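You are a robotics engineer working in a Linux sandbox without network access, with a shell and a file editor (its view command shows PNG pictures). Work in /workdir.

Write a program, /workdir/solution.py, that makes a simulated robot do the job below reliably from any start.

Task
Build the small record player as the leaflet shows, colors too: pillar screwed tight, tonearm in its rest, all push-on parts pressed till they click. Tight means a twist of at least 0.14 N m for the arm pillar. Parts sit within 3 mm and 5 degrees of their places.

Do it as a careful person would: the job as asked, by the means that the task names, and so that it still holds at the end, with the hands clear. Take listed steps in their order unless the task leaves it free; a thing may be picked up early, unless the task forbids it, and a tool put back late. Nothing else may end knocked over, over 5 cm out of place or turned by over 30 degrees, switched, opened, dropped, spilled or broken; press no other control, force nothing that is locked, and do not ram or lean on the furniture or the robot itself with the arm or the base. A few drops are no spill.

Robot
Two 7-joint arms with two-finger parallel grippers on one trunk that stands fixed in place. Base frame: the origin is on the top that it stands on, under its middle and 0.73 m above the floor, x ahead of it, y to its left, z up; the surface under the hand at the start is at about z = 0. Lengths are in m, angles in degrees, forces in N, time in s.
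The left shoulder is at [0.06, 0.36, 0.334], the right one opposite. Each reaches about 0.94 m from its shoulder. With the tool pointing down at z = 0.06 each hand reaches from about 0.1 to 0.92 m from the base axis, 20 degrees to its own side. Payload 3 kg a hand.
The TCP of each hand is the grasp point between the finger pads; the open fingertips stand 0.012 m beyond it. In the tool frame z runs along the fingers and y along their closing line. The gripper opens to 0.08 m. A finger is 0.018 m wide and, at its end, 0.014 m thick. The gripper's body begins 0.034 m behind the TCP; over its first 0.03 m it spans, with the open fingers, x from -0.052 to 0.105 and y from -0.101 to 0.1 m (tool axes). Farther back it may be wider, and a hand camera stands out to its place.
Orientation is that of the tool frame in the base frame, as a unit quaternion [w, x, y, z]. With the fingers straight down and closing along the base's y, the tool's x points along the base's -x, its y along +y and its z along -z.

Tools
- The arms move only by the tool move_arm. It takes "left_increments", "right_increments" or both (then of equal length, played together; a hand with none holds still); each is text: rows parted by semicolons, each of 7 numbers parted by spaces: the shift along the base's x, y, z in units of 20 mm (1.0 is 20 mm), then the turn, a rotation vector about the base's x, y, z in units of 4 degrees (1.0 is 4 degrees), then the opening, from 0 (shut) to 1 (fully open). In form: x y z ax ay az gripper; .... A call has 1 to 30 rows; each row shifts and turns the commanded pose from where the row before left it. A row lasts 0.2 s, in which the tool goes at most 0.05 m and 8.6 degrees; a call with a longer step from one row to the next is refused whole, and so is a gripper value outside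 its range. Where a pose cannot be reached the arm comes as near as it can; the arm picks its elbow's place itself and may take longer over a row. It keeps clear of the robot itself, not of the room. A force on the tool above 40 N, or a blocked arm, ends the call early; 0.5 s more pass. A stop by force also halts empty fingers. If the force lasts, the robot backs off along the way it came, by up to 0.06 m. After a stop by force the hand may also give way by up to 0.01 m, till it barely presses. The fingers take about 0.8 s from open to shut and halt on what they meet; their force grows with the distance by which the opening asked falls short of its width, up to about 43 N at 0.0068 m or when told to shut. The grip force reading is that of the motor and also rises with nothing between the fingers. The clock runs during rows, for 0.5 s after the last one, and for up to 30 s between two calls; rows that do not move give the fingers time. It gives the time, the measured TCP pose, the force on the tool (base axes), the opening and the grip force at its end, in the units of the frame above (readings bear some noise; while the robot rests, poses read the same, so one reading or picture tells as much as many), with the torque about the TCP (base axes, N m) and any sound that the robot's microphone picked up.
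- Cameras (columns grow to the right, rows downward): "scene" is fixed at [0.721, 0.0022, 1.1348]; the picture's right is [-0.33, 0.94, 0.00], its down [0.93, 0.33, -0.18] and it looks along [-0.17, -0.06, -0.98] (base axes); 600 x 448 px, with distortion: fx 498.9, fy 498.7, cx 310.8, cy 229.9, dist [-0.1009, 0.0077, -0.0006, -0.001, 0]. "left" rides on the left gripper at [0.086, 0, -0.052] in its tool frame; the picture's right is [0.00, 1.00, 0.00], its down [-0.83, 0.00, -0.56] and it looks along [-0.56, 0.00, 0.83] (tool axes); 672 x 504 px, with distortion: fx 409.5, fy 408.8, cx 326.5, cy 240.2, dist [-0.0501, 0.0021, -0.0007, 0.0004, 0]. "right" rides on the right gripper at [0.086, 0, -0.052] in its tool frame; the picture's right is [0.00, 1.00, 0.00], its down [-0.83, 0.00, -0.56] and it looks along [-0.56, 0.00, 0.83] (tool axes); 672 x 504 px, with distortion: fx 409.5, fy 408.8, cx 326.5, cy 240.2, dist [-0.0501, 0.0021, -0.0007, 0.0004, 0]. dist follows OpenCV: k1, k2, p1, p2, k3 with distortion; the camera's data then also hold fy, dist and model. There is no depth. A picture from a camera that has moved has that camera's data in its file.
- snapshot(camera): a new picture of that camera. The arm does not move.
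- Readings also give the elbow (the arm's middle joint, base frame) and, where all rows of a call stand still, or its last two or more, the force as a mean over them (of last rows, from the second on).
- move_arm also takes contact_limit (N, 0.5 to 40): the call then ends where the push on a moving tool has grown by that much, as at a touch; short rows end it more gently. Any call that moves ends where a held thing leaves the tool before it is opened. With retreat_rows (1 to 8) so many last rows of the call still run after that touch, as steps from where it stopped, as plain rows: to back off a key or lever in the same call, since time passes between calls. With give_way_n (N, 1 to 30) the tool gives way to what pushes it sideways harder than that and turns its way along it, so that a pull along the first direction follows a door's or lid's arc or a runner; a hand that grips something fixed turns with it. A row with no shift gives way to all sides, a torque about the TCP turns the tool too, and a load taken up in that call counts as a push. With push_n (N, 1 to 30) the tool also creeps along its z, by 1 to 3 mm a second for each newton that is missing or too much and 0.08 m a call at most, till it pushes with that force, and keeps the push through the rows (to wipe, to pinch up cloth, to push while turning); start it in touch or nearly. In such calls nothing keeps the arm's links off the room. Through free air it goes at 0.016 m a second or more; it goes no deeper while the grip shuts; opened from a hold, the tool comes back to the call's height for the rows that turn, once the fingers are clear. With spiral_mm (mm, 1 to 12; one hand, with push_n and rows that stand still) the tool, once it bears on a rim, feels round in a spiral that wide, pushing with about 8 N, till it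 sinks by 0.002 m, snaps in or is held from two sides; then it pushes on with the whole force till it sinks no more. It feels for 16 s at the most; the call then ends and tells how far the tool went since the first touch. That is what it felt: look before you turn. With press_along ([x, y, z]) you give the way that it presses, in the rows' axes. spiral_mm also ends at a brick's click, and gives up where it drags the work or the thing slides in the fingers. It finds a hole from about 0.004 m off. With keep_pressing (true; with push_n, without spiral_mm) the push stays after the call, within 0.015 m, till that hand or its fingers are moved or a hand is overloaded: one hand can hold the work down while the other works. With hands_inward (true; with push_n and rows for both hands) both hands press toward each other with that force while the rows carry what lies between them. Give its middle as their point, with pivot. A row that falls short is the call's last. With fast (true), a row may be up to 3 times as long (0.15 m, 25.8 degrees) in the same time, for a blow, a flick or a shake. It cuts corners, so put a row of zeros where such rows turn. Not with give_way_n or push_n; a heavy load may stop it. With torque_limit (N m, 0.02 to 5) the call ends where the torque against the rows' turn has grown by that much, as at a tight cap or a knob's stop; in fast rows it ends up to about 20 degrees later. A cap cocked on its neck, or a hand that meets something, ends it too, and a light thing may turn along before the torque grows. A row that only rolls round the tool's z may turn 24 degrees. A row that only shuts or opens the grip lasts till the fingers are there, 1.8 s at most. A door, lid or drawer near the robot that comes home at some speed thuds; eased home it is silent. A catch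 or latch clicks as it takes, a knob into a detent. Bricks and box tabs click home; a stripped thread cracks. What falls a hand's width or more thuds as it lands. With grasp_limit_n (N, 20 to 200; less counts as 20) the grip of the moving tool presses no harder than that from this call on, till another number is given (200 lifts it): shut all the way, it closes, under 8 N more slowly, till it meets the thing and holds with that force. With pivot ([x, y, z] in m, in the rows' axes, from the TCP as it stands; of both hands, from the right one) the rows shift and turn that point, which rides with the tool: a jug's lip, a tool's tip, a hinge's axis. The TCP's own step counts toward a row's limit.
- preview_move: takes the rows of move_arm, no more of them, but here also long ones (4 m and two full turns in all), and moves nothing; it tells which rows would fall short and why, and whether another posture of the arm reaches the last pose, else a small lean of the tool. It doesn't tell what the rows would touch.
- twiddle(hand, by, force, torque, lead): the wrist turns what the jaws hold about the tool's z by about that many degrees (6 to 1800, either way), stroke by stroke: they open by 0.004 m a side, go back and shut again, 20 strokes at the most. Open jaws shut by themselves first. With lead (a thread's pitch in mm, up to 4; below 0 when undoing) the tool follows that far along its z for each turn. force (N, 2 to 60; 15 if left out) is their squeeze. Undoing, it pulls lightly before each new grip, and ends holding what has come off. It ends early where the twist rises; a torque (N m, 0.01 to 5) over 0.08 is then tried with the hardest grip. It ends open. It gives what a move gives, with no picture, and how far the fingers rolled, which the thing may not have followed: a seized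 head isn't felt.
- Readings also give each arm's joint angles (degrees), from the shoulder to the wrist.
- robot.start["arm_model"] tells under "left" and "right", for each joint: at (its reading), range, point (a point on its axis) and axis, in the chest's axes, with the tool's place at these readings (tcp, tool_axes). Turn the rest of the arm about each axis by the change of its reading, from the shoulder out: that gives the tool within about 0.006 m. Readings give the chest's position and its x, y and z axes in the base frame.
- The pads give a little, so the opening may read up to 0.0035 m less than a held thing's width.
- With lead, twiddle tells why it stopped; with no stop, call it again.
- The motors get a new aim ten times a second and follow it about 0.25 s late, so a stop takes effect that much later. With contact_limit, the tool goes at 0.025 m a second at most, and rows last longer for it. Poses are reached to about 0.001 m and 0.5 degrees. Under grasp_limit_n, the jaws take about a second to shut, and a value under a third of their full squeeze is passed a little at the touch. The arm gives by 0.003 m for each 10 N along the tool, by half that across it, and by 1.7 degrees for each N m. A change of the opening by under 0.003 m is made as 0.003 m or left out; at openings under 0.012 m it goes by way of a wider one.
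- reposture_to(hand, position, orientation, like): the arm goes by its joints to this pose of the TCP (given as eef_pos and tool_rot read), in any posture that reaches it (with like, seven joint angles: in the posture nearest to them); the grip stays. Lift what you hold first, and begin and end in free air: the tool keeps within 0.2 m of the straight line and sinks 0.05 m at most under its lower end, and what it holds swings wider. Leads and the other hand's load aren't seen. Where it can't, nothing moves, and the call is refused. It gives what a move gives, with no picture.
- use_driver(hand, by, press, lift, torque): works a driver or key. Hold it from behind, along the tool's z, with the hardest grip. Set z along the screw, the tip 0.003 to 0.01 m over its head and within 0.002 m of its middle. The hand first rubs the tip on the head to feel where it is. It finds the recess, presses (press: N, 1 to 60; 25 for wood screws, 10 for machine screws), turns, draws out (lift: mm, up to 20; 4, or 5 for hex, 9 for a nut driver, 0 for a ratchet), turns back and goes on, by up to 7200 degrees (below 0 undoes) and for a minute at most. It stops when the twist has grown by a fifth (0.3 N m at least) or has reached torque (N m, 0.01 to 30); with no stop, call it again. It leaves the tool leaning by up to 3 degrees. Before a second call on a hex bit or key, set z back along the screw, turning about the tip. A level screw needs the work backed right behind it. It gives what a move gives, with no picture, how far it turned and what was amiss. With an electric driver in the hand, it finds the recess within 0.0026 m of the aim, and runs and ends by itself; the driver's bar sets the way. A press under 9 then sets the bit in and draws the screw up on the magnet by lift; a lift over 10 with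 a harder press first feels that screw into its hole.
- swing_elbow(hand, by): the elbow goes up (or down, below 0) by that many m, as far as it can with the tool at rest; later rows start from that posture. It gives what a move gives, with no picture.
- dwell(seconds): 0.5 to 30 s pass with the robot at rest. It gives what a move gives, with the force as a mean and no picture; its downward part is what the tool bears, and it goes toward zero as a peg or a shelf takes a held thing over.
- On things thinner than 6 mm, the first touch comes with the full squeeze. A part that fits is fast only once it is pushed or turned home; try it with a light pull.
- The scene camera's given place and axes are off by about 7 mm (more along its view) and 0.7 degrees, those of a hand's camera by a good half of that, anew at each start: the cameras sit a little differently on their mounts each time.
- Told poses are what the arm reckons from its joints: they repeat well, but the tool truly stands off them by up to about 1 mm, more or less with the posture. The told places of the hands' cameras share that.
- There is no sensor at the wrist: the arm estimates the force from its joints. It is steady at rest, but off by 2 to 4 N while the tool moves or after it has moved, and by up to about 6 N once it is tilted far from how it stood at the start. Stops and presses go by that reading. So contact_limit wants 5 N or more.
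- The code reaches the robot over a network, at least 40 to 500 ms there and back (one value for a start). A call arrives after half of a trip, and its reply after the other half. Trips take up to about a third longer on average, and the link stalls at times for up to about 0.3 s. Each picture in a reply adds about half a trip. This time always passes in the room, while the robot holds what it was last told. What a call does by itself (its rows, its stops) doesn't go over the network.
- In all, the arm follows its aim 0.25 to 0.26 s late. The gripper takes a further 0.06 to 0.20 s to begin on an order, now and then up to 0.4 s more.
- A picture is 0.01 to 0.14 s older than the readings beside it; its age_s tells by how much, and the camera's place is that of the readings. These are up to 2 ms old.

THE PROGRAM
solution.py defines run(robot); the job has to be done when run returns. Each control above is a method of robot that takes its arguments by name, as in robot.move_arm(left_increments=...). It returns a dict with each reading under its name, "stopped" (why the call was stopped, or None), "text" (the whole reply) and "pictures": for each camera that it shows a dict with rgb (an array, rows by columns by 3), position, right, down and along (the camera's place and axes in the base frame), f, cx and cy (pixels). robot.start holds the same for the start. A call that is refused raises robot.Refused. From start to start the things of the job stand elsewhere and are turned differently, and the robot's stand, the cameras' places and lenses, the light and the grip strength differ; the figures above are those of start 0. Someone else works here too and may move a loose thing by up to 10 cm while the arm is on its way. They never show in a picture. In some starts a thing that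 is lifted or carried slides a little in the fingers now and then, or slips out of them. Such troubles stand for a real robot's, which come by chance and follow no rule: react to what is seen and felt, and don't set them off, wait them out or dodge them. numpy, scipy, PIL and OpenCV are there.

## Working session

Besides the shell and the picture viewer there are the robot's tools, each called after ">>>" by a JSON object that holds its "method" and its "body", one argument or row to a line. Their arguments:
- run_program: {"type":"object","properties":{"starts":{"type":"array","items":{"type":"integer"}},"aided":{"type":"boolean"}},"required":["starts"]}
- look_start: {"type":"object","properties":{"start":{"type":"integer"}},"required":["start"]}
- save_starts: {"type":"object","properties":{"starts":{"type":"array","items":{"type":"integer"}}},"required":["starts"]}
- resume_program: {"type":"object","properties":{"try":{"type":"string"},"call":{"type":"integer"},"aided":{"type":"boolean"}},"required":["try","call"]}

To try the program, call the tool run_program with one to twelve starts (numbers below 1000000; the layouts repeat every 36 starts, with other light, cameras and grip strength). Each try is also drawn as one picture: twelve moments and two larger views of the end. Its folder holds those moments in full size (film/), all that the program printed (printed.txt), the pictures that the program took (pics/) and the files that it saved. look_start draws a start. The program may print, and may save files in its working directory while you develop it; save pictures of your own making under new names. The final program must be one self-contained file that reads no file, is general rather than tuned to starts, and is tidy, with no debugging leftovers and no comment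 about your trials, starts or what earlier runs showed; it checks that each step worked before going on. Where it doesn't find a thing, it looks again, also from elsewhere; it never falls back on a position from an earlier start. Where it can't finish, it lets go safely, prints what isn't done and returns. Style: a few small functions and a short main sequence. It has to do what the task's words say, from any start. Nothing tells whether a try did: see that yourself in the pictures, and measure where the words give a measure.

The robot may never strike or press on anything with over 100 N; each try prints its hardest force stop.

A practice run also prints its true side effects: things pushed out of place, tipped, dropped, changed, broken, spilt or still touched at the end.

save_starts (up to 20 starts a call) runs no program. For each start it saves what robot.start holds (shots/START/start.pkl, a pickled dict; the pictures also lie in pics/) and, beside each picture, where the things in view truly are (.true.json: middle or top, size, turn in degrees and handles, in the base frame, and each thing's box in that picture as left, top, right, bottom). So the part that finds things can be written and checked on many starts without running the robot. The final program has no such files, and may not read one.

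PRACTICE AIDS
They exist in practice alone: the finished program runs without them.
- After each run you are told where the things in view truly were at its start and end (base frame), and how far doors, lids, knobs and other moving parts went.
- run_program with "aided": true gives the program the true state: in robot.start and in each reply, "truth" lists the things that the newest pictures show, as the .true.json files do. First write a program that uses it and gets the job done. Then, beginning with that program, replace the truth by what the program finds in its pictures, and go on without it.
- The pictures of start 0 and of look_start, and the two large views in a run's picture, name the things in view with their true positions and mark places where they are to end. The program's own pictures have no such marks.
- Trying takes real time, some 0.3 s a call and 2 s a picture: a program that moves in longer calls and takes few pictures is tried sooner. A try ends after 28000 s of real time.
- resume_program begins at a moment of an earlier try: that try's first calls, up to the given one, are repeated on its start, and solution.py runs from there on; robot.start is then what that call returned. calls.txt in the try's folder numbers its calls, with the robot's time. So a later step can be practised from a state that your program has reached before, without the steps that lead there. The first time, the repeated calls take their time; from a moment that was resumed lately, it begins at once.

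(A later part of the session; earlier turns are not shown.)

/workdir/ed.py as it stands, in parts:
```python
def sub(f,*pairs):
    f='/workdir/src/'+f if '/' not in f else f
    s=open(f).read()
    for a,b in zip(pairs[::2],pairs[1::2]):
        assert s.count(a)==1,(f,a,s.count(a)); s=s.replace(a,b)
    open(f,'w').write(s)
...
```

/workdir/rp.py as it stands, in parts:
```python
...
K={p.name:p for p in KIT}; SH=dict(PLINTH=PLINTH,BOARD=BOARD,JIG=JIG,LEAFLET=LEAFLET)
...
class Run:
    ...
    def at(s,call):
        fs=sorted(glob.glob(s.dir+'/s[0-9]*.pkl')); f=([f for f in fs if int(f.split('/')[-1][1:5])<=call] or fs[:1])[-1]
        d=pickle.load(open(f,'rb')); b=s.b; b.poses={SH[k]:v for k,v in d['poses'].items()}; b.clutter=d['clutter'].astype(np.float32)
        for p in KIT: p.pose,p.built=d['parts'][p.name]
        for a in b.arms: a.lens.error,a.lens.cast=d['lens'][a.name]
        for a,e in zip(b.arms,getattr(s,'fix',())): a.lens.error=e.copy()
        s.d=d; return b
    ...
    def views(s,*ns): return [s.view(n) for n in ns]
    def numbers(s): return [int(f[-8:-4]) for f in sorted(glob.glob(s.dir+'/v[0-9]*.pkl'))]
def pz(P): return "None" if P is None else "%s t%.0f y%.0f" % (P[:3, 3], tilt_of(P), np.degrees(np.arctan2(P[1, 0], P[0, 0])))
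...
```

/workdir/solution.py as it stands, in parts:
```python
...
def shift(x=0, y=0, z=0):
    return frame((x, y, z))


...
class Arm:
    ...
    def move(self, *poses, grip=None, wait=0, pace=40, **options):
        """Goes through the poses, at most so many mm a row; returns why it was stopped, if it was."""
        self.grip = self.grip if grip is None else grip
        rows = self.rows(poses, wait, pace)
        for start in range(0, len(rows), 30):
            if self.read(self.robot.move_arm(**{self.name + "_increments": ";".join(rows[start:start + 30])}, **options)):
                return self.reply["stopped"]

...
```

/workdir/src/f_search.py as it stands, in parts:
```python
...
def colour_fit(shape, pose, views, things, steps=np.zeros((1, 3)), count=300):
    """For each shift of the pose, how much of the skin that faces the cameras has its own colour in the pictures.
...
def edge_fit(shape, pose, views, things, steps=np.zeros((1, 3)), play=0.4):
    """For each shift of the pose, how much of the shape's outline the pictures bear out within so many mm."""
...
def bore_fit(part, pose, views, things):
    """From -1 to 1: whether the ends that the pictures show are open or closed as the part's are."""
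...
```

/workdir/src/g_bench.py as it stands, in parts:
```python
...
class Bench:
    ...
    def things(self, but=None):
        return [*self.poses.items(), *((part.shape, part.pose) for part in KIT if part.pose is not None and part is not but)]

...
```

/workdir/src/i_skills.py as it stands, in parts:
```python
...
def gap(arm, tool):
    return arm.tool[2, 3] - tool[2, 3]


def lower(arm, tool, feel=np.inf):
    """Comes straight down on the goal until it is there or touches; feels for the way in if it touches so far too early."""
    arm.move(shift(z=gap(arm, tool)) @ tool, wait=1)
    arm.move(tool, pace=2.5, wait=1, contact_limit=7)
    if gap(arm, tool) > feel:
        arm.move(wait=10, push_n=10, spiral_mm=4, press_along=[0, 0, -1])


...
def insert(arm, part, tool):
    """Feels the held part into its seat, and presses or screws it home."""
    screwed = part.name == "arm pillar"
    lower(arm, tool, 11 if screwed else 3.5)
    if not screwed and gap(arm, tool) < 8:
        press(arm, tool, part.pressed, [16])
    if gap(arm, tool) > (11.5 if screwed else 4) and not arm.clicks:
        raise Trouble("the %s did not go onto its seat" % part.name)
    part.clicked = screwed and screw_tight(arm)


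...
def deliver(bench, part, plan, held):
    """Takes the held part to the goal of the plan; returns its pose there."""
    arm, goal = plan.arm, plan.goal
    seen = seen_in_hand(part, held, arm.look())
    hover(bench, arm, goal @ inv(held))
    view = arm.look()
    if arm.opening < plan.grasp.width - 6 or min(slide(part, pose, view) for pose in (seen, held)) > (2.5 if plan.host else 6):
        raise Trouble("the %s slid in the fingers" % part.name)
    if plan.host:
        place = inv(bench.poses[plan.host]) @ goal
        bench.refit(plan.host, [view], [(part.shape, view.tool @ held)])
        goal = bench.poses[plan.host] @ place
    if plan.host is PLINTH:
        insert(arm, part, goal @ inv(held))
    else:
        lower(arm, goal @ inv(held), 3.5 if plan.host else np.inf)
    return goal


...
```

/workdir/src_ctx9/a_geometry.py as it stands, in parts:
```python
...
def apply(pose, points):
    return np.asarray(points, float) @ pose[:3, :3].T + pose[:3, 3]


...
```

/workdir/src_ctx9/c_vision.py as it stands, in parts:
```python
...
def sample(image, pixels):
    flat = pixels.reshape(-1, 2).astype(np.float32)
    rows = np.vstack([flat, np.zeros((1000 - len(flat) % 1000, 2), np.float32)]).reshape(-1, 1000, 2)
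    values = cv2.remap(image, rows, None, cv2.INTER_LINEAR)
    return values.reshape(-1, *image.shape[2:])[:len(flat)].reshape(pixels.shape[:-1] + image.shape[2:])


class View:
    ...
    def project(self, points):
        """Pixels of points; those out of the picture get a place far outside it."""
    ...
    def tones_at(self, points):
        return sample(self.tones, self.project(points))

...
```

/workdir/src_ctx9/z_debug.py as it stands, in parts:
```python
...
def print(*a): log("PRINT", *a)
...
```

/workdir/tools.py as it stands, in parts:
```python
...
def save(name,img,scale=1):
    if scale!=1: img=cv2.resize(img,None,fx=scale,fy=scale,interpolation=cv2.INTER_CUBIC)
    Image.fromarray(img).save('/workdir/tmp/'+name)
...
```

```bash
cd /workdir && ./lg 024_start80 | sed -n 1,45p; grep -h -i "spiral" runs/02[4]_start*/log.txt runs/019_start*/log.txt runs/018_start*/log.txt | cut -c1-330 | head -60
```

```text
first_survey #39 plinth [515.2 50.1 45.4] t0 y0 missing [] weak [] (59s)
==== bearing bush #39 wall 296
locate fit 1.49 [706.8 19.1 9.3] t0 y3 TRUE d[1.2 -0.1 -0.3] t0 y-48.0
plan_for right FINAL lean 0>0 room 22,2 worth 4.2 grasp [0. 0. 24.4] goal [515.5 -21.9 54.3] t0 y0
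 #55 r move {'cl': 9} p[706.8 19.2 33.7] w37.4 F[0.1 1.4 0.1] Tz0.16 
 #56 r move p[706.5 19.3 33.7] w21.1 F[-0.2 0.9 0.3] Tz0.14 
seen_in_hand v57 change [-4. 0. 1.5][-0. 0.7 -0.] fit 1.40 TRUE d[0.9 -0. -0.1] t0 y-48.0
seen_in_hand v61 change [-0.2 0. 0.1][0. -0.1 0.] fit 1.33 TRUE d[-2.7 0.3 1.1] t0 y-51.0
slide 0.03
seen_in_hand v61 change [-4.1 0. 1.5][0. 0.5 -0.] fit 1.32 TRUE d[1.4 0.3 -0.4] t0 y-51.0
slide 1.27
refit 1 [1.1 0.2 -0.][-0. -0. -0.]
insert to [516.3 -21.8 78.8]
 #63 r move {'cl': 7} p[516.7 -21.6 131.1] w21.1 F[-0.4 0.6 -0.6] Tz0.06 row 8: CONTACT
 #64 r move {'push_n': 10, 'spiral_mm': 4} p[514.9 -21.7 73.2] w21.1 F[0. 0.7 -0.4] Tz0.03 went: [-0.0018, -0.0004, -0.0575] / row 10: the force on the tool passed its limit at 70 N (the readings are from after the stop)
inserted: off [-1.4 0.1 -5.6] clicks 0 False
refit 4 [-0.1 -0.4 0.][-0. -0. -0.]
seat_error fit 0.99 [-0.2 -0.2 0.1][0.2 -0.2 -2.2] TRUE d[-0.4 0.2 -0.4] t0 y-50.0
==== motor pulley #75 wall 398
locate fit 1.29 [723.1 -188.5 7.1] t90 y90 TRUE d[0.3 -0.4 -0.1] t90 y-2.0
plan_for right step lean 20>0 room 0,12 worth -4.1 grasp [-9.7 -1.8 9.] goal [471.6 -92.3 52.3] t90 y-0
 #90 r move {'cl': 9} p[726. -179.6 16.9] w24.4 F[-0.3 1. -0.3] Tz-0.01 
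 #91 r move p[726. -179.7 16.9] w17.4 F[-0.2 0.9 -0.3] Tz0.01 
seen_in_hand v92 change [1.5 0. -0.1][-0.7 0. 3.9] fit 0.58 TRUE d[-0.1 -0.1 -0.2] t90 y-3.0
seen_in_hand v96 change [-3.4 -0. 0.9][0.7 -0. -4.] fit 1.20 TRUE d[-0.8 -0.1 -0.6] t89 y-179.0
slide 0.96
seen_in_hand v96 change [-2.1 0. 1.][0. -0. -0.6] fit 1.21 TRUE d[0.1 -0.1 -0.3] t89 y-179.0
slide 0.43
 #98 r move {'cl': 7} p[465.9 -101.7 60.9] w17.4 F[0.3 0.7 -0.9] Tz-0.01 
locate fit 1.22 [459.5 -93.3 52.6] t90 y3 TRUE d[-0.9 0.2 -0.6] t90 y-179.0
plan_for right step lean 54>36 room 12,22 worth 4.7 grasp [-7.3 2.8 17.3] goal [516.6 -101.2 45.4] t0 y111
 #114 r move {'cl': 9} p[460.6 -110.7 60.4] w28.9 F[-0.3 -0.5 2.2] Tz-0.04 
 #115 r move p[460.6 -110.7 60.5] w12.9 F[-0.2 -0.4 2.3] Tz-0.02 
seen_in_hand v116 change [0.2 -0. 0.9][0.2 6. -0.1] fit 1.19 TRUE d[-0.5 0.7 -0.4] t90 y-176.0
 #117 r move p[460. -110.8 120.1] w0.0 F[-0.1 -0.5 2.] Tz-0.10 row 3: the held thing left the tool
PRINT Trying again: the right arm did not get where it was sent: row 3: the held thing left the tool
survey #160 plinth [515.4 50. 45.4] t0 y0 missing [] weak [] (65s)
locate fit 1.25 [462.1 -91.4 52.5] t90 y56 TRUE d[0.1 -0.4 -0.5] t90 y169.0
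plan_for left step lean 24>66 room 6,6 worth 5.1 grasp [-8.7 -0. 16.1] goal [514.9 201. 45.6] t0 y-120
 #178 l move {'cl': 9} p[465.3 -75.6 61.] w28.9 F[1.5 2.2 -1.5] Tz-0.18 
 #179 l move p[465.3 -75.6 61.] w12.9 F[1.4 2.1 -1.4] Tz-0.18 
seen_in_hand v180 change [-3.5 -0.1 1.5][0.2 -2. 0.4] fit 0.92 TRUE d[0.8 0.1 -0.3] t90 y168.0
 #183 l repo p[514.6 106. 134.2] w0.0 F[1.8 4.1 -1.9] Tz0.07 stopped: the held thing left the tool
PRINT Trying again: the left arm did not get where it was sent: stopped: the held thing left the tool
survey #226 plinth [515.4 50.1 45.5] t0 y0 missing [] weak [] (52s)
   #271 r move {'push_n': 10, 'spiral_mm': 4, 'press_along': [0, 0, -1]} p[454.  -71.9  71.2] w14.7 F[0.8 0.9 1.4] Tz0.03 the right tool went since the first touch: [-0.0002, -0.001, 0.0002] / stopped in row 10 (right hand): it sank and bears again, or is held from two sides; the commanded pose is now the measured one
   #373 r move {'push_n': 10, 'spiral_mm': 4, 'press_along': [0, 0, -1]} p[517.6 -72.3 119.3] w36.6 F[ 3.3  1.1 -2.2] Tz0.13 the right tool went since the first touch: [-0.0002, -0.0004, -0.0003] / stopped in row 10 (right hand): it sank and bears again, or is held from two sides; the commanded pose is now the measured one
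   #404 r move {'push_n': 10, 'spiral_mm': 4, 'press_along': [0, 0, -1]} p[517.2 -73.2  91.1] w36.6 F[ 1.6  1.3 -3.2] Tz0.15 the right tool went since the first touch: [0.0004, -0.0008, -0.0168] / stopped in row 10 (right hand): it sank and bears again, or is held from two sides; the commanded pose is now the measured one
   #984 l move {'push_n': 10, 'spiral_mm': 4, 'press_along': [0, 0, -1]} p[569.8 143.   62.6] w23.0 F[-1.7 -0.2  0.1] Tz0.24 the left tool went since the first touch: [-0.0002, -0.0009, 0.0001] / stopped in row 10 (left hand): it sank and bears again, or is held from two sides; the commanded pose is now the measured one
   #372 r move {'push_n': 10, 'spiral_mm': 4, 'press_along': [0, 0, -1]} p[503.7 -21.6  59.2] w40.9 F[-0.1  1.4 -0.4] Tz0.33 the right tool went since the first touch: [-0.0006, -0.0005, -0.0002] / stopped in row 10 (right hand): it sank and bears again, or is held from two sides; the commanded pose is now the measured one
   #450 r move {'push_n': 10, 'spiral_mm': 4, 'press_along': [0, 0, -1]} p[566.8 -21.6  85.3] w37.8 F[-0.5  1.8 -3.7] Tz0.11 the right tool went since the first touch: [0.0007, 0.0005, 0.0] / stopped in row 10 (right hand): it sank and bears again, or is held from two sides; the commanded pose is now the measured one
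   #484 r move {'push_n': 10, 'spiral_mm': 4, 'press_along': [0, 0, -1]} p[565.9 -21.3 106. ] w44.3 F[ 0.3  3.5 -2.4] Tz0.10 the right tool went since the first touch: [-0.0007, -0.0002, -0.011] / stopped in row 10 (right hand): it sank and bears again, or is held from two sides; the commanded pose is now the measured one
   #1181 l move {'push_n': 10, 'spiral_mm': 4, 'press_along': [0, 0, -1]} p[510.1 105.2  90.6] w19.2 F[1.9 1.4 1.3] Tz-0.27 the left tool went since the first touch: [-0.0006, 0.0, -0.0003] / stopped in row 10 (left hand): it sank and bears again, or is held from two sides; the commanded pose is now the measured one
   #1475 l move {'push_n': 10, 'spiral_mm': 4, 'press_along': [0, 0, -1]} p[473.7  27.6  61.2] w48.3 F[ -0.5 -10.2   7.9] Tz-0.02 the left tool went since the first touch: [-0.0018, 0.0017, -0.0003]
   #1993 l move {'push_n': 10, 'spiral_mm': 4, 'press_along': [0, 0, -1]} p[569.   -4.8  73.5] w22.7 F[-1.  -1.9  1.1] Tz0.14 the left tool went since the first touch: [-0.0016, -0.0031, -0.0079] / stopped in row 10 (left hand): it sank and bears again, or is held from two sides; the commanded pose is now the measured one
   #516 r move {'push_n': 10, 'spiral_mm': 4, 'press_along': [0, 0, -1]} p[568.4 -22.8 123.9] w36.6 F[-3.   0.4 -3.9] Tz-0.20 the right tool went since the first touch: [-0.0004, -0.0007, -0.0002] / stopped in row 10 (right hand): it sank and bears again, or is held from two sides; the commanded pose is now the measured one
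   #1142 r move {'push_n': 10, 'spiral_mm': 4, 'press_along': [0, 0, -1]} p[501.3 106.8 108.3] w16.0 F[-1.8  3.  -1.1] Tz-0.22 the right tool went since the first touch: [-0.0089, 0.0004, -0.0059] / stopped in row 10 (right hand): it sank and bears again, or is held from two sides; the commanded pose is now the measured one
   #1408 l move {'push_n': 10, 'spiral_mm': 4, 'press_along': [0, 0, -1]} p[518.1 109.2 112.7] w16.0 F[-1.2 -0.7  8.8] Tz-0.06 the left tool went since the first touch: [0.0071, 0.004, -0.0016]
   #1738 l move {'push_n': 10, 'spiral_mm': 4, 'press_along': [0, 0, -1]} p[526.6 174.5  62.9] w57.1 F[-1.3 -0.1  7.5] Tz-0.03 the left tool went since the first touch: [-0.001, 0.0005, -0.0084] / stopped in row 10 (left hand): it sank and bears again, or is held from two sides; the commanded pose is now the measured one
   #266 r move {'push_n': 10, 'spiral_mm': 4, 'press_along': [0, 0, -1]} p[ 504.7 -222.1   63.5] w40.4 F[ 1.1 -0.7  0.1] Tz-0.10 the right tool went since the first touch: [-0.0003, -0.0001, -0.0002] / stopped in row 10 (right hand): it sank and bears again, or is held from two sides; the commanded pose is now the measured one
   #397 r move {'push_n': 10, 'spiral_mm': 4, 'press_along': [0, 0, -1]} p[ 566.6 -221.9   89.4] w36.7 F[-0.6 -0.9 -4.2] Tz-0.04 the right tool went since the first touch: [0.0008, 0.0005, 0.0] / stopped in row 10 (right hand): it sank and bears again, or is held from two sides; the commanded pose is now the measured one
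   #370 r move {'push_n': 10, 'spiral_mm': 4, 'press_along': [0, 0, -1]} p[ 466.6 -121.2  108. ] w45.7 F[ 0.   0.4 -1.7] Tz0.18 the right tool went since the first touch: [-0.0005, -0.0001, 0.0002] / stopped in row 10 (right hand): the force on the tool passed its limit at 40 N (the readings are from after the stop); the command
   #517 l move {'push_n': 10, 'spiral_mm': 4, 'press_along': [0, 0, -1]} p[486.3   7.8  93.3] w18.0 F[ 1.3 -0.8  1.1] Tz-0.05 the left tool went since the first touch: [-0.0005, 0.0022, -0.0005] / stopped in row 10 (left hand): it sank and bears again, or is held from two sides; the commanded pose is now the measured one
   #1061 r move {'push_n': 10, 'spiral_mm': 4, 'press_along': [0, 0, -1]} p[521.   94.4  62.5] w22.7 F[-1.  -0.3  2. ] Tz0.25 the right tool went since the first touch: [0.0002, -0.0003, 0.0] / stopped in row 10 (right hand): it sank and bears again, or is held from two sides; the commanded pose is now the measured one
   #790 l move {'push_n': 10, 'spiral_mm': 4, 'press_along': [0, 0, -1]} p[458.7  56.1  91.2] w19.1 F[-0.5 -0.3  0.4] Tz-0.12 the left tool went since the first touch: [-0.0014, 0.0004, -0.0001] / stopped in row 10 (left hand): it sank and bears again, or is held from two sides; the commanded pose is now the measured one
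   #63 r move {'push_n': 10, 'spiral_mm': 4, 'press_along': [0, 0, -1]} p[ 566.5 -172.8   73.4] w20.8 F[-2.8  2.   0.9] Tz-0.04 the right tool went since the first touch: [-0.0006, -0.0004, 0.0] / stopped in row 10 (right hand): it sank and bears again, or is held from two sides; the commanded pose is now the measured one
   #64 r move {'push_n': 10, 'spiral_mm': 4, 'press_along': [0, 0, -1]} p[514.9 -21.7  73.2] w21.1 F[ 0.   0.7 -0.4] Tz0.03 the right tool went since the first touch: [-0.0018, -0.0004, -0.0575] / stopped in row 10 (right hand): the force on the tool passed its limit at 70 N (the readings are from after the stop); the commanded 
   #494 l move {'push_n': 10, 'spiral_mm': 4, 'press_along': [0, 0, -1]} p[515.1 -22.5  87.9] w37.4 F[ 1.4  2.8 -3.5] Tz-0.17 the left tool went since the first touch: [-0.0007, 0.0003, 0.0] / stopped in row 10 (left hand): it sank and bears again, or is held from two sides; the commanded pose is now the measured one
   #1086 l move {'push_n': 10, 'spiral_mm': 4, 'press_along': [0, 0, -1]} p[474.1 174.1  63.7] w57.0 F[ 2.7  5.9 -1.1] Tz-0.18 the left tool went since the first touch: [-0.0005, -0.0011, 0.0002] / stopped in row 10 (left hand): it sank and bears again, or is held from two sides; the commanded pose is now the measured one
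   #400 r move {'push_n': 10, 'spiral_mm': 4, 'press_along': [0, 0, -1]} p[515.6 -72.   94.3] w37.8 F[-0.6 -1.4 -2.9] Tz-0.03 the right tool went since the first touch: [-0.0002, -0.0002, -0.0001] / stopped in row 10 (right hand): it sank and bears again, or is held from two sides; the commanded pose is now the measured one
   #432 r move {'push_n': 10, 'spiral_mm': 4, 'press_along': [0, 0, -1]} p[516.6 -72.5  86.9] w37.8 F[ 0.8 -0.1 -2. ] Tz-0.15 the right tool went since the first touch: [-0.0006, -0.0005, -0.0002] / stopped in row 10 (right hand): it sank and bears again, or is held from two sides; the commanded pose is now the measured one
   #266 r move {'push_n': 10, 'spiral_mm': 4, 'press_along': [0, 0, -1]} p[516.  -72.5  85.3] w38.2 F[-0.8  1.4 -2.6] Tz-0.07 the right tool went since the first touch: [-0.0001, -0.0007, 0.0] / stopped in row 10 (right hand): it sank and bears again, or is held from two sides; the commanded pose is now the measured one
   #602 l move {'push_n': 10, 'spiral_mm': 4, 'press_along': [0, 0, -1]} p[475.2 125.3  58.4] w48.2 F[0.2 2.2 0.9] Tz-0.08 the left tool went since the first touch: [-0.001, -0.0011, 0.0] / stopped in row 10 (left hand): it sank and bears again, or is held from two sides; the commanded pose is now the measured one
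   #733 l move {'push_n': 10, 'spiral_mm': 4, 'press_along': [0, 0, -1]} p[476.  125.8  62.4] w57.2 F[1.3 3.8 2.4] Tz-0.12 the left tool went since the first touch: [-0.0008, -0.0007, 0.0002] / stopped in row 10 (left hand): it sank and bears again, or is held from two sides; the commanded pose is now the measured one
   #271 r move {'push_n': 10, 'spiral_mm': 4, 'press_along': [0, 0, -1]} p[ 565.9 -171.4   85.1] w37.9 F[-0.3  0.5 -2.1] Tz-0.01 the right tool went since the first touch: [-0.0001, 0.0003, 0.0] / stopped in row 10 (right hand): it sank and bears again, or is held from two sides; the commanded pose is now the measured one
   #395 l move {'push_n': 10, 'spiral_mm': 4, 'press_along': [0, 0, -1]} p[585.9 -44.6  88.8] w18.4 F[-2.2  0.7  0.6] Tz0.07 the left tool went since the first touch: [0.0001, 0.0003, -0.0091] / stopped in row 10 (left hand): it sank and bears again, or is held from two sides; the commanded pose is now the measured one
   #64 r move {'push_n': 10, 'spiral_mm': 4, 'press_along': [0, 0, -1]} p[515.1 -22.5  72.9] w21.1 F[-1.4  1.  -2.7] Tz0.09 the right tool went since the first touch: [-0.0004, -0.0006, 0.0] / stopped in row 10 (right hand): it sank and bears again, or is held from two sides; the commanded pose is now the measured one
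   #720 l move {'push_n': 10, 'spiral_mm': 4, 'press_along': [0, 0, -1]} p[459.7 106.   93.8] w19.0 F[1.4 0.  3.3] Tz0.04 the left tool went since the first touch: [-0.0006, -0.0002, -0.0222] / stopped in row 10 (left hand): it sank and bears again, or is held from two sides; the commanded pose is now the measured one
   #235 r move {'push_n': 10, 'spiral_mm': 4, 'press_along': [0, 0, -1]} p[ 462.7 -100.5   62.6] w13.3 F[0.5 1.6 1.5] Tz0.03 the right tool went since the first touch: [-0.0002, -0.0005, 0.0001] / stopped in row 10 (right hand): it sank and bears again, or is held from two sides; the commanded pose is now the measured one
   #269 r move {'push_n': 10, 'spiral_mm': 4, 'press_along': [0, 0, -1]} p[455.2 -72.8  60.1] w40.7 F[0.2 1.4 2.1] Tz0.13 the right tool went since the first touch: [-0.0005, -0.0007, -0.0137] / stopped in row 10 (right hand): it sank and bears again, or is held from two sides; the commanded pose is now the measured one
   #289 r move {'push_n': 10, 'spiral_mm': 4, 'press_along': [0, 0, -1]} p[516.1 -22.4  86. ] w37.7 F[ 0.7  1.8 -3.1] Tz0.08 the right tool went since the first touch: [-0.0001, -0.0007, 0.0] / stopped in row 10 (right hand): it sank and bears again, or is held from two sides; the commanded pose is now the measured one
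   #383 l move {'push_n': 10, 'spiral_mm': 4, 'press_along': [0, 0, -1]} p[534.6 106.   87. ] w18.2 F[0.4 1.5 1. ] Tz0.02 the left tool went since the first touch: [-0.0013, 0.0015, -0.0109] / heard: snap / stopped in row 10 (left hand): it sank and bears again, or is held from two sides; the commanded pose is now the measured o
   #444 l move {'push_n': 10, 'spiral_mm': 4, 'press_along': [0, 0, -1]} p[458.8 106.2  76.7] w25.5 F[ 1.9 -0.3  1.3] Tz0.03 the left tool went since the first touch: [-0.0009, 0.0, 0.0] / stopped in row 10 (left hand): it sank and bears again, or is held from two sides; the commanded pose is now the measured one
   #399 l move {'push_n': 10, 'spiral_mm': 4, 'press_along': [0, 0, -1]} p[406.  215.1  49.4] w14.5 F[2.  1.6 1.2] Tz0.37 the left tool went since the first touch: [-0.0017, -0.0011, -0.0129] / stopped in row 10 (left hand): it sank and bears again, or is held from two sides; the commanded pose is now the measured one
   #519 r move {'push_n': 10, 'spiral_mm': 4, 'press_along': [0, 0, -1]} p[461.6 -44.1  92.9] w19.1 F[ 1.9 -0.1  2.3] Tz-0.08 the right tool went since the first touch: [-0.0007, -0.0005, -0.023] / stopped in row 10 (right hand): it sank and bears again, or is held from two sides; the commanded pose is now the measured one
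   #338 l move {'push_n': 10, 'spiral_mm': 4, 'press_along': [0, 0, -1]} p[403.9 310.5  48.9] w14.4 F[-1.2  0.1  0.3] Tz-0.10 the left tool went since the first touch: [-0.0003, -0.0002, -0.0111] / stopped in row 10 (left hand): it sank and bears again, or is held from two sides; the commanded pose is now the measured one
   #129 r move {'push_n': 10, 'spiral_mm': 4, 'press_along': [0, 0, -1]} p[ 461.9 -101.1   62.9] w12.9 F[-0.5  0.2  1.9] Tz-0.05 the right tool went since the first touch: [0.0, -0.0008, 0.0] / stopped in row 10 (right hand): it sank and bears again, or is held from two sides; the commanded pose is now the measured one
   #304 r move {'push_n': 10, 'spiral_mm': 4, 'press_along': [0, 0, -1]} p[515.4 -72.1 106. ] w45.6 F[ 2.   2.3 -3.8] Tz-0.07 the right tool went since the first touch: [-0.0005, -0.0005, 0.0001] / stopped in row 10 (right hand): it sank and bears again, or is held from two sides; the commanded pose is now the measured one
   #593 l move {'push_n': 10, 'spiral_mm': 4, 'press_along': [0, 0, -1]} p[475.8 126.5  59.1] w48.7 F[-2.8  0.4  0.3] Tz0.05 the left tool went since the first touch: [0.0003, 0.0003, -0.0124] / stopped in row 10 (left hand): it sank and bears again, or is held from two sides; the commanded pose is now the measured one
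   #727 r move {'push_n': 10, 'spiral_mm': 4, 'press_along': [0, 0, -1]} p[620.5  -6.7  65.4] w22.8 F[-0.5 -0.4  0.6] Tz-0.17 the right tool went since the first touch: [0.0, -0.0005, 0.0002] / stopped in row 10 (right hand): it sank and bears again, or is held from two sides; the commanded pose is now the measured one
   #397 l move {'push_n': 10, 'spiral_mm': 4, 'press_along': [0, 0, -1]} p[509.8   7.1  76.6] w25.3 F[14.2 -9.8  4.5] Tz0.24 the left tool went since the first touch: [-0.002, 0.0007, -0.0001]
   #634 l move {'push_n': 10, 'spiral_mm': 4, 'press_along': [0, 0, -1]} p[618.6  48.9  63.6] w23.1 F[-1.   1.6  1.4] Tz0.19 the left tool went since the first touch: [-0.0009, -0.0003, 0.0002] / stopped in row 10 (left hand): it sank and bears again, or is held from two sides; the commanded pose is now the measured one
   #174 r move {'push_n': 10, 'spiral_mm': 4, 'press_along': [0, 0, -1]} p[ 401.8 -173.3   60.2] w40.3 F[ 0.3 -2.4 10.5] Tz0.10 the right tool went since the first touch: [-0.0019, -0.0018, 0.0001]
   #762 l move {'push_n': 10, 'spiral_mm': 4, 'press_along': [0, 0, -1]} p[425.1  24.   62.3] w56.3 F[-0.4  2.3  4.4] Tz-0.20 the left tool went since the first touch: [-0.0004, -0.0002, -0.0078] / stopped in row 10 (left hand): it sank and bears again, or is held from two sides; the commanded pose is now the measured one
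   #288 r move {'push_n': 10, 'spiral_mm': 4, 'press_along': [0, 0, -1]} p[516.5 -72.4  84.8] w37.7 F[-0.8  1.  -3. ] Tz-0.01 the right tool went since the first touch: [0.0004, -0.0006, 0.0] / stopped in row 10 (right hand): it sank and bears again, or is held from two sides; the commanded pose is now the measured one
   #356 l move {'push_n': 10, 'spiral_mm': 4, 'press_along': [0, 0, -1]} p[407.3 320.4  50.7] w17.5 F[-1.4 -0.2  1.6] Tz0.02 the left tool went since the first touch: [-0.0005, 0.0019, -0.0121] / stopped in row 10 (left hand): it sank and bears again, or is held from two sides; the commanded pose is now the measured one
   #381 l move {'push_n': 10, 'spiral_mm': 4, 'press_along': [0, 0, -1]} p[536.   56.2  88.8] w18.2 F[ 0.4 -0.4  0.5] Tz-0.06 the left tool went since the first touch: [-0.0001, -0.0002, -0.0088] / stopped in row 9 (left hand): it sank and bears again, or is held from two sides; the commanded pose is now the measured one
   #175 r move {'push_n': 10, 'spiral_mm': 4, 'press_along': [0, 0, -1]} p[452.9 -72.2  58.8] w41.1 F[-8.1 -3.2  8.4] Tz0.09 the right tool went since the first touch: [-0.0017, 0.0003, -0.0008]
   #214 r move {'push_n': 10, 'spiral_mm': 4, 'press_along': [0, 0, -1]} p[452.5 -73.5  71.2] w14.8 F[-0.3 -1.4  0.7] Tz0.03 the right tool went since the first touch: [-0.0005, -0.0008, 0.0003] / stopped in row 10 (right hand): it sank and bears again, or is held from two sides; the commanded pose is now the measured one
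   #342 l move {'push_n': 10, 'spiral_mm': 4, 'press_along': [0, 0, -1]} p[394.5 327.5  42.7] w15.0 F[0.2 0.7 1.8] Tz-0.09 the left tool went since the first touch: [-0.0014, 0.0029, -0.0116] / stopped in row 10 (left hand): it sank and bears again, or is held from two sides; the commanded pose is now the measured one
   #558 l move {'push_n': 10, 'spiral_mm': 4, 'press_along': [0, 0, -1]} p[459.3  54.9 107.9] w15.0 F[-0.2  0.   3.5] Tz-0.01 the left tool went since the first touch: [-0.0007, -0.0001, 0.0001] / stopped in row 10 (left hand): it sank and bears again, or is held from two sides; the commanded pose is now the measured one
   #1171 r move {'push_n': 10, 'spiral_mm': 4, 'press_along': [0, 0, -1]} p[569.3 141.7  69.5] w22.8 F[ 0.6 -2.1  3.3] Tz0.12 the right tool went since the first touch: [-0.0011, -0.0013, -0.0106] / stopped in row 10 (right hand): it sank and bears again, or is held from two sides; the commanded pose is now the measured one
   #1227 l move {'push_n': 10, 'spiral_mm': 4, 'press_along': [0, 0, -1]} p[569.   95.3  66. ] w23.0 F[-1.  -1.1  3. ] Tz0.18 the left tool went since the first touch: [-0.0009, -0.0002, 0.0002] / stopped in row 10 (left hand): it sank and bears again, or is held from two sides; the commanded pose is now the measured one
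   #272 r move {'push_n': 10, 'spiral_mm': 4, 'press_along': [0, 0, -1]} p[514.8 -72.8  84.9] w38.0 F[-0.9  1.2 -3.4] Tz0.11 the right tool went since the first touch: [0.0001, -0.0009, 0.0] / stopped in row 10 (right hand): it sank and bears again, or is held from two sides; the commanded pose is now the measured one
   #256 r move {'push_n': 10, 'spiral_mm': 4, 'press_along': [0, 0, -1]} p[566.9 -21.6  84.5] w37.1 F[-0.8 -1.2 -2.8] Tz0.08 the right tool went since the first touch: [0.0008, 0.0003, 0.0001] / stopped in row 10 (right hand): it sank and bears again, or is held from two sides; the commanded pose is now the measured one
```

```bash
cd /workdir && ./lg 024_start202 "orange|white knob" | cut -c1-200 | head -80
```

```text
==== orange knob #1488 wall 4729
PRINT Trying again: the orange knob is not where it was
survey #1540 plinth [514.9 -99. 44.3] t0 y0 missing [] weak ['tonearm 0.80', 'orange knob 0.73'] (26s)
PRINT Trying again: the orange knob is not where it was
survey #1588 plinth [514.9 -99. 44.4] t0 y0 missing [] weak ['tonearm 0.90', 'orange knob 0.76'] (34s)
PRINT Trying again: the orange knob is not where it was
survey #1639 plinth [514.9 -98.9 44.4] t0 y0 missing [] weak ['tonearm 0.74', 'orange knob 0.78'] (33s)
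PRINT Trying again: the orange knob is not where it was
survey #1690 plinth [515. -99. 44.3] t0 y0 missing [] weak ['tonearm 0.66', 'orange knob 0.74'] (37s)
PRINT Trying again: the orange knob is not where it was
survey #1738 plinth [514.9 -99. 44.3] t0 y0 missing [] weak ['tonearm 0.83', 'orange knob 0.84'] (36s)
PRINT Trying again: the orange knob is not where it was
survey #1787 plinth [514.9 -99. 44.4] t0 y0 missing [] weak ['tonearm 0.76', 'orange knob 0.68'] (34s)
PRINT Trying again: the orange knob is not where it was
survey #1835 plinth [514.9 -99. 44.3] t0 y0 missing [] weak ['tonearm 0.82', 'orange knob 0.65'] (36s)
PRINT Trying again: the orange knob is not where it was
survey #1883 plinth [514.9 -98.9 44.3] t0 y0 missing [] weak ['tonearm 0.63', 'orange knob 0.76'] (36s)
PRINT Trying again: the orange knob is not where it was
survey #1937 plinth [514.8 -99. 44.4] t0 y0 missing [] weak ['tonearm 0.61', 'orange knob 0.64'] (33s)
locate fit 0.75 [588.8 146.4 8.5] t0 y-6 TRUE d[0.2 -0.4 0.5] t0 y-172.0
plan_for left FINAL lean 0>0 room 2,8 worth 5.5 grasp [0. 0. 19.9] goal [569.1 44.2 44.5] t0 y-180
 #1950 l move {'cl': 9} p[589.5 146.2 28.5] w32.7 F[-0.3 -1.4 1.3] Tz0.13 
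 #1951 l move p[589.2 145.9 28.5] w23.0 F[-0.7 -1. 0.5] Tz0.11 
seen_in_hand v1952 change [3.8 0. -4.8][0.1 -5.3 -0.] fit 0.88 TRUE d[0.3 -0.8 0.4] t0 y-172.0
seen_in_hand v1956 change [0.1 0. -0.3][0. -0.4 -0.] fit 0.95 TRUE d[-1.1 -4.3 -4.] t0 y14.0
slide 0.13
seen_in_hand v1956 change [-2.3 0. 1.7][-0. 0.1 0.] fit 1.05 TRUE d[0.1 0.3 0.7] t0 y14.0
slide 0.27
refit 1 [0. 1.2 -0.][0. 0. 0.1]
insert to [569. 45.9 64.5]
 #1958 l move {'cl': 7} p[568.6 44.6 65.9] w23.0 F[-1.2 -4.3 3.4] Tz0.19 
 #1959 l move {'cl': 16} p[568.5 44.2 64.3] w23.0 F[1.3 -3.6 0.5] Tz0.23 heard: snap / row 11: CONTACT
inserted: off [-0.5 -1.7 -0.2] clicks 1 False
refit 4 [-0.1 -0.7 0.][0. 0. -0.1]
seat_error fit 0.72 [0.2 -0.1 0.4][0.2 -0.1 2.8] TRUE d[-0.1 -0.7 0.5] t0 y14.0
==== white knob #1970 wall 6124
locate fit 1.41 [644.9 84.4 8.1] t0 y1 TRUE d[0.1 -0.4 0.9] t0 y65.0
plan_for left FINAL lean 0>0 room 12,8 worth 7.0 grasp [0. 0. 16.9] goal [569.3 -1.3 44.5] t0 y30
 #1984 l move {'cl': 9} p[645.5 83.8 25.] w39.4 F[-1.6 -2.2 0.8] Tz-0.01 
 #1985 l move p[645.4 83.8 24.9] w22.7 F[-1.8 -2.1 0.6] Tz-0.01 
seen_in_hand v1986 change [-2. 0. 0.3][-0. 0.2 0.] fit 1.26 TRUE d[-0.4 -0.3 1.3] t0 y65.0
seen_in_hand v1990 change [-0.8 0. 0.4][-0. -0.3 0.] fit 1.36 TRUE d[1.2 0.9 1.1] t0 y94.0
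slide 0.10
seen_in_hand v1990 change [-2.8 0. 0.8][-0. -0.1 -0.] fit 1.36 TRUE d[-0.3 -0.6 0.8] t0 y94.0
slide 0.96
refit 1 [0.1 -0.1 0.][0. -0. -0.1]
insert to [569.8 -1.3 61.3]
 #1992 l move {'cl': 7} p[570.4 -1.5 81.6] w22.7 F[-1. -0.9 0.2] Tz0.00 row 5: CONTACT
 #1993 l move {'push_n': 10, 'spiral_mm': 4} p[569. -4.8 73.5] w22.7 F[-1. -1.9 1.1] Tz0.14 went: [-0.0016, -0.0031, -0.0079] / row 10: it sank and bears again, or is held from two sides
 #1999 l move {'cl': 7} p[645.5 84.5 28.3] w22.4 F[-2.3 -1.6 1.] Tz0.21 row 6: CONTACT
PRINT Trying again: the white knob did not go onto its seat
locate fit 1.40 [645. 84.5 8.1] t0 y9 TRUE d[-0. -0.5 0.9] t0 y62.0
plan_for left FINAL lean 0>0 room 12,8 worth 6.2 grasp [0. 0. 18.4] goal [569.6 -1.5 44.5] t0 y60
 #2016 l move {'cl': 9} p[645.5 84.4 26.8] w39.4 F[-1.5 -1.2 0.4] Tz-0.08 
 #2017 l move p[645.5 84.4 26.8] w23.0 F[-1.4 -1.5 0.1] Tz0.00 
seen_in_hand v2018 change [0. -0. 0.1][0. 1.1 -0.] fit 1.03 TRUE d[-0.4 0.1 1.] t0 y62.0
seen_in_hand v2022 change [-1.8 0. 1.][0.1 -0.8 -0.] fit 1.14 TRUE d[-0.2 -0.8 1.] t0 y114.0
slide 0.27
seen_in_hand v2022 change [-1.8 0. 1.1][0.1 0.3 0.] fit 1.14 TRUE d[-0.1 -0.7 0.9] t0 y114.0
slide 0.28
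refit 1 [0.2 0.4 -0.][-0. 0. -0.]
insert to [570.1 -0.8 63.2]
 #2024 l move {'cl': 7} p[569.5 -0.7 64.1] w23.0 F[-0.4 -1.7 0.7] Tz0.19 row 11: CONTACT
 #2025 l move {'cl': 16} p[570. -1.1 64.1] w23.0 F[-1.8 -0.9 1.5] Tz0.14 row 11: CONTACT
inserted: off [-0.1 -0.3 0.9] clicks 0 False
refit 4 [-0.1 -0.2 0.][-0. -0. 0.1]
seat_error fit 1.17 [0.2 0. 0.9][0.6 -0.2 1.3] TRUE d[0.4 -0.7 1.5] t0 y115.0
 #2040 l move {'cl': 7} p[569.8 -1.8 78.1] w0.0 F[-1.3 -0.8 1.5] Tz-0.01 
 #2041 l move {'cl': 16} p[570. -2. 78.1] w0.0 F[-1.4 -0.8 1.9] Tz-0.11 row 12: CONTACT
 #2042 l move {'cl': 26} p[570.1 -1.9 77.] w0.0 F[-1.7 -0.8 0.9] Tz0.05 heard: snap / row 16: CONTACT
refit 4 [-0.1 -0.1 0.][-0. -0. -0.]
seat_error fit 1.13 [-0. -0. -0.1][0.9 -0.1 1.6] TRUE d[0.5 -0.6 0.5] t0 y114.0
```

```bash
cd /workdir && rm -f tmp/*.png; export OMP_NUM_THREADS=1 OPENBLAS_NUM_THREADS=1; cat dev.py | head -60; cat > t_or.py <<'E'
from rp import *
r=Run('024_start202'); b=r.at(1950); ns=[n for n in r.numbers() if 1937<n<1950]; print(ns)
V=r.views(*ns); p=K['orange knob']; print(pz(p.pose)); th=b.things(p)
ims=[]
for v in V:
    print(v.number, edge_fit(p.shape,p.pose,[v],th), colour_fit(p.shape,p.pose,[v],th), bore_fit(p,p.pose,[v],th), v.lens.cast)
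    c=v.project(p.centre); x,y=c.astype(int); im=np.pad(v.picture['rgb'],((80,80),(80,80),(0,0)))[y:y+160,x:x+160]
    top=apply(p.pose,[(3,3,20),(-5,2,20)]); print(v.tones_at(top)-v.lens.cast, sample(v.picture['rgb'],v.project(top)))
    ims.append(cv2.resize(im,None,fx=2,fy=2))
from PIL import Image; Image.fromarray(np.hstack(ims)).save('tmp/a.png')
E
python t_or.py
```

```text
import glob
exec(''.join(open(f).read() for f in sorted(glob.glob('/workdir/src/[a-y]_*.py'))))
from tools import pk, rep, save, grid, load, truth, ruled, warp, plinth as true_plinth
def draw(view,items,things=(),crop=None,scale=1,size=None):
    im=view.picture['rgb']; o=np.zeros(2)
    if crop is not None:
        c=view.project(np.array(crop[0],float)); r=int(crop[1]*view.picture['f']/norm(view.camera[:3,3]-crop[0]))
        o=np.round(c)-r; im=cv2.getRectSubPix(im,(2*r+1,2*r+1),tuple(np.round(c).astype(float))); scale=size/(2*r+1)
    im=cv2.resize(im,(size,size) if crop is not None else None,fx=scale,fy=scale,interpolation=cv2.INTER_CUBIC)
    im=(255*(im/255.)**0.75).astype(np.uint8)
    for shape,pose in items:
        for p in Outline(shape,pose,view,things).pixels:
            q=(p-o+0.5)*scale-0.5; cv2.circle(im,(int(q[0]*8),int(q[1]*8)),6,(255,0,255),-1,cv2.LINE_AA,3)
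    return im
[1939, 1941, 1943, 1945, 1949]
[588.8  146.43   8.5 ] t0 y-6
1939 [0.61] [0.81] -0.4945137805415957 [ 0.06 -0.02  4.83]
[[ 0.62 -0.93 -0.4 ]
 [ 0.62 -0.93 -0.43]] [[179  89  32]
 [173  85  30]]
1941 [0.54] [0.6] 0.1295645791044962 [ 0.06 -0.02  4.83]
[[ 0.11 -0.1   0.44]
 [ 0.51 -0.47 -1.14]] [[223 188 167]
 [ 60  31  17]]
1943 [0.22] [0.16] 0.6055416023875141 [ 0.06 -0.02  4.83]
[[ 0.05 -0.08 -0.33]
 [ 0.2  -0.22 -0.81]] [[96 86 77]
 [70 53 41]]
1945 [0.38] [0.37] -0.06623051242224752 [ 0.06 -0.02  4.83]
[[ 0.04 -0.08 -0.3 ]
 [ 0.02 -0.02  0.24]] [[ 99  90  81]
 [177 164 159]]
1949 [0.31] [0.33] 0.06740791465910649 [ 0.06 -0.02  4.83]
[[ 0.05 -0.08 -0.36]
 [ 0.01 -0.02  0.19]] [[ 94  83  75]
 [158 147 142]]
```

View /workdir/tmp/a.png

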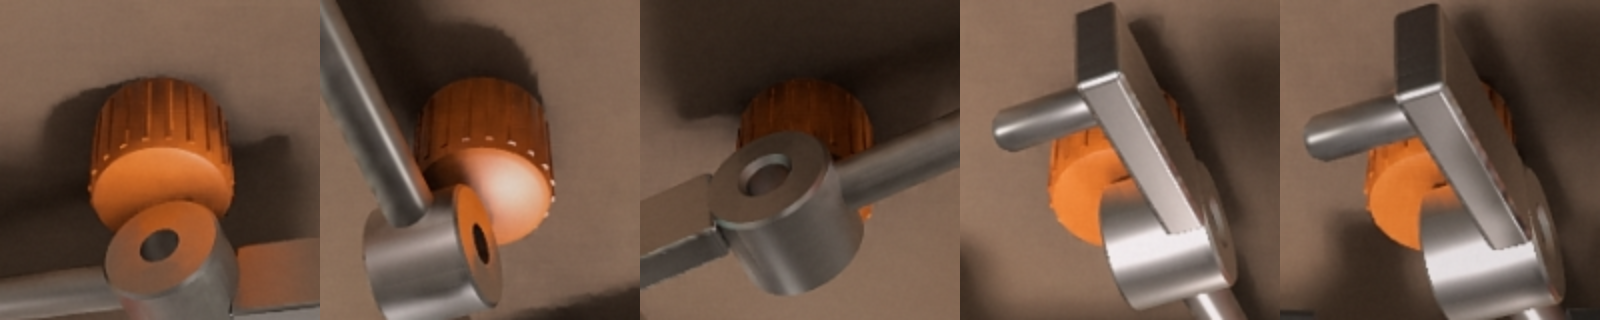

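```bash
cd /workdir && cp -r src src_ctx10 && python - <<'E'
from ed import *
sub('src/i_skills.py','''def lower(arm, tool, feel=np.inf):
    """Comes straight down on the goal until it is there or touches; feels for the way in if it touches so far too early."""
    arm.move(shift(z=gap(arm, tool)) @ tool, wait=1)
    arm.move(tool, pace=2.5, wait=1, contact_limit=7)
    if gap(arm, tool) > feel:
        arm.move(wait=10, push_n=10, spiral_mm=4, press_along=[0, 0, -1])
''','''def lower(arm, tool):
    """Comes straight down on the goal until it is there or touches."""
    arm.move(shift(z=gap(arm, tool) + 1) @ tool, wait=1)
    arm.move(tool, pace=2.5, wait=1, contact_limit=7)


def feel_in(arm, tool, play):
    """Lowers the held part to within so much of the goal: if need be once more, a little aside on a tall pin, or in a spiral."""
    lower(arm, tool)
    for x, y, least in ((0, 0, play), (1.2, 0, 45), (-0.6, 1, 45), (-0.6, -1, 45)):
        if gap(arm, tool) > least:
            lower(arm, shift(x, y) @ tool)
    if gap(arm, tool) > play:
        arm.move(wait=10, push_n=10, spiral_mm=4, press_along=[0, 0, -1])
''','lower(arm, tool, 11 if screwed else 3.5)','feel_in(arm, tool, 11 if screwed else 3.5)',
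'lower(arm, goal @ inv(held), 3.5 if plan.host else np.inf)','feel_in(arm, goal @ inv(held), 3.5 if plan.host else np.inf)')
E
cat ed.py; grep -n "lower" src/z_debug.py; ./mk final; diff final_v3.py solution.py; cp solution.py final_v4.py
```

```text
def sub(f,*pairs):
    f='/workdir/src/'+f if '/' not in f else f
    s=open(f).read()
    for a,b in zip(pairs[::2],pairs[1::2]):
        assert s.count(a)==1,(f,a,s.count(a)); s=s.replace(a,b)
    open(f,'w').write(s)
def cut(f,start,end,new):
    f='/workdir/src/'+f if '/' not in f else f
    s=open(f).read(); assert s.count(start)==1,(start,s.count(start)); i=s.index(start); j=s.index(end,i+1) if end else len(s)
    open(f,'w').write(s[:i]+new+s[j:])
1396 solution.py
1199,1201c1199,1201
< def lower(arm, tool, feel=np.inf):
<     """Comes straight down on the goal until it is there or touches; feels for the way in if it touches so far too early."""
<     arm.move(shift(z=gap(arm, tool)) @ tool, wait=1)
---
> def lower(arm, tool):
>     """Comes straight down on the goal until it is there or touches."""
>     arm.move(shift(z=gap(arm, tool) + 1) @ tool, wait=1)
1203c1203,1211
<     if gap(arm, tool) > feel:
---
> 
> 
> def feel_in(arm, tool, play):
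>     """Lowers the held part to within so much of the goal: if need be once more, a little aside on a tall pin, or in a spiral."""
>     lower(arm, tool)
>     for x, y, least in ((0, 0, play), (1.2, 0, 45), (-0.6, 1, 45), (-0.6, -1, 45)):
>         if gap(arm, tool) > least:
>             lower(arm, shift(x, y) @ tool)
>     if gap(arm, tool) > play:
1225c1233
<     lower(arm, tool, 11 if screwed else 3.5)
---
>     feel_in(arm, tool, 11 if screwed else 3.5)
1259c1267
<         lower(arm, goal @ inv(held), 3.5 if plan.host else np.inf)
---
>         feel_in(arm, goal @ inv(held), 3.5 if plan.host else np.inf)
```

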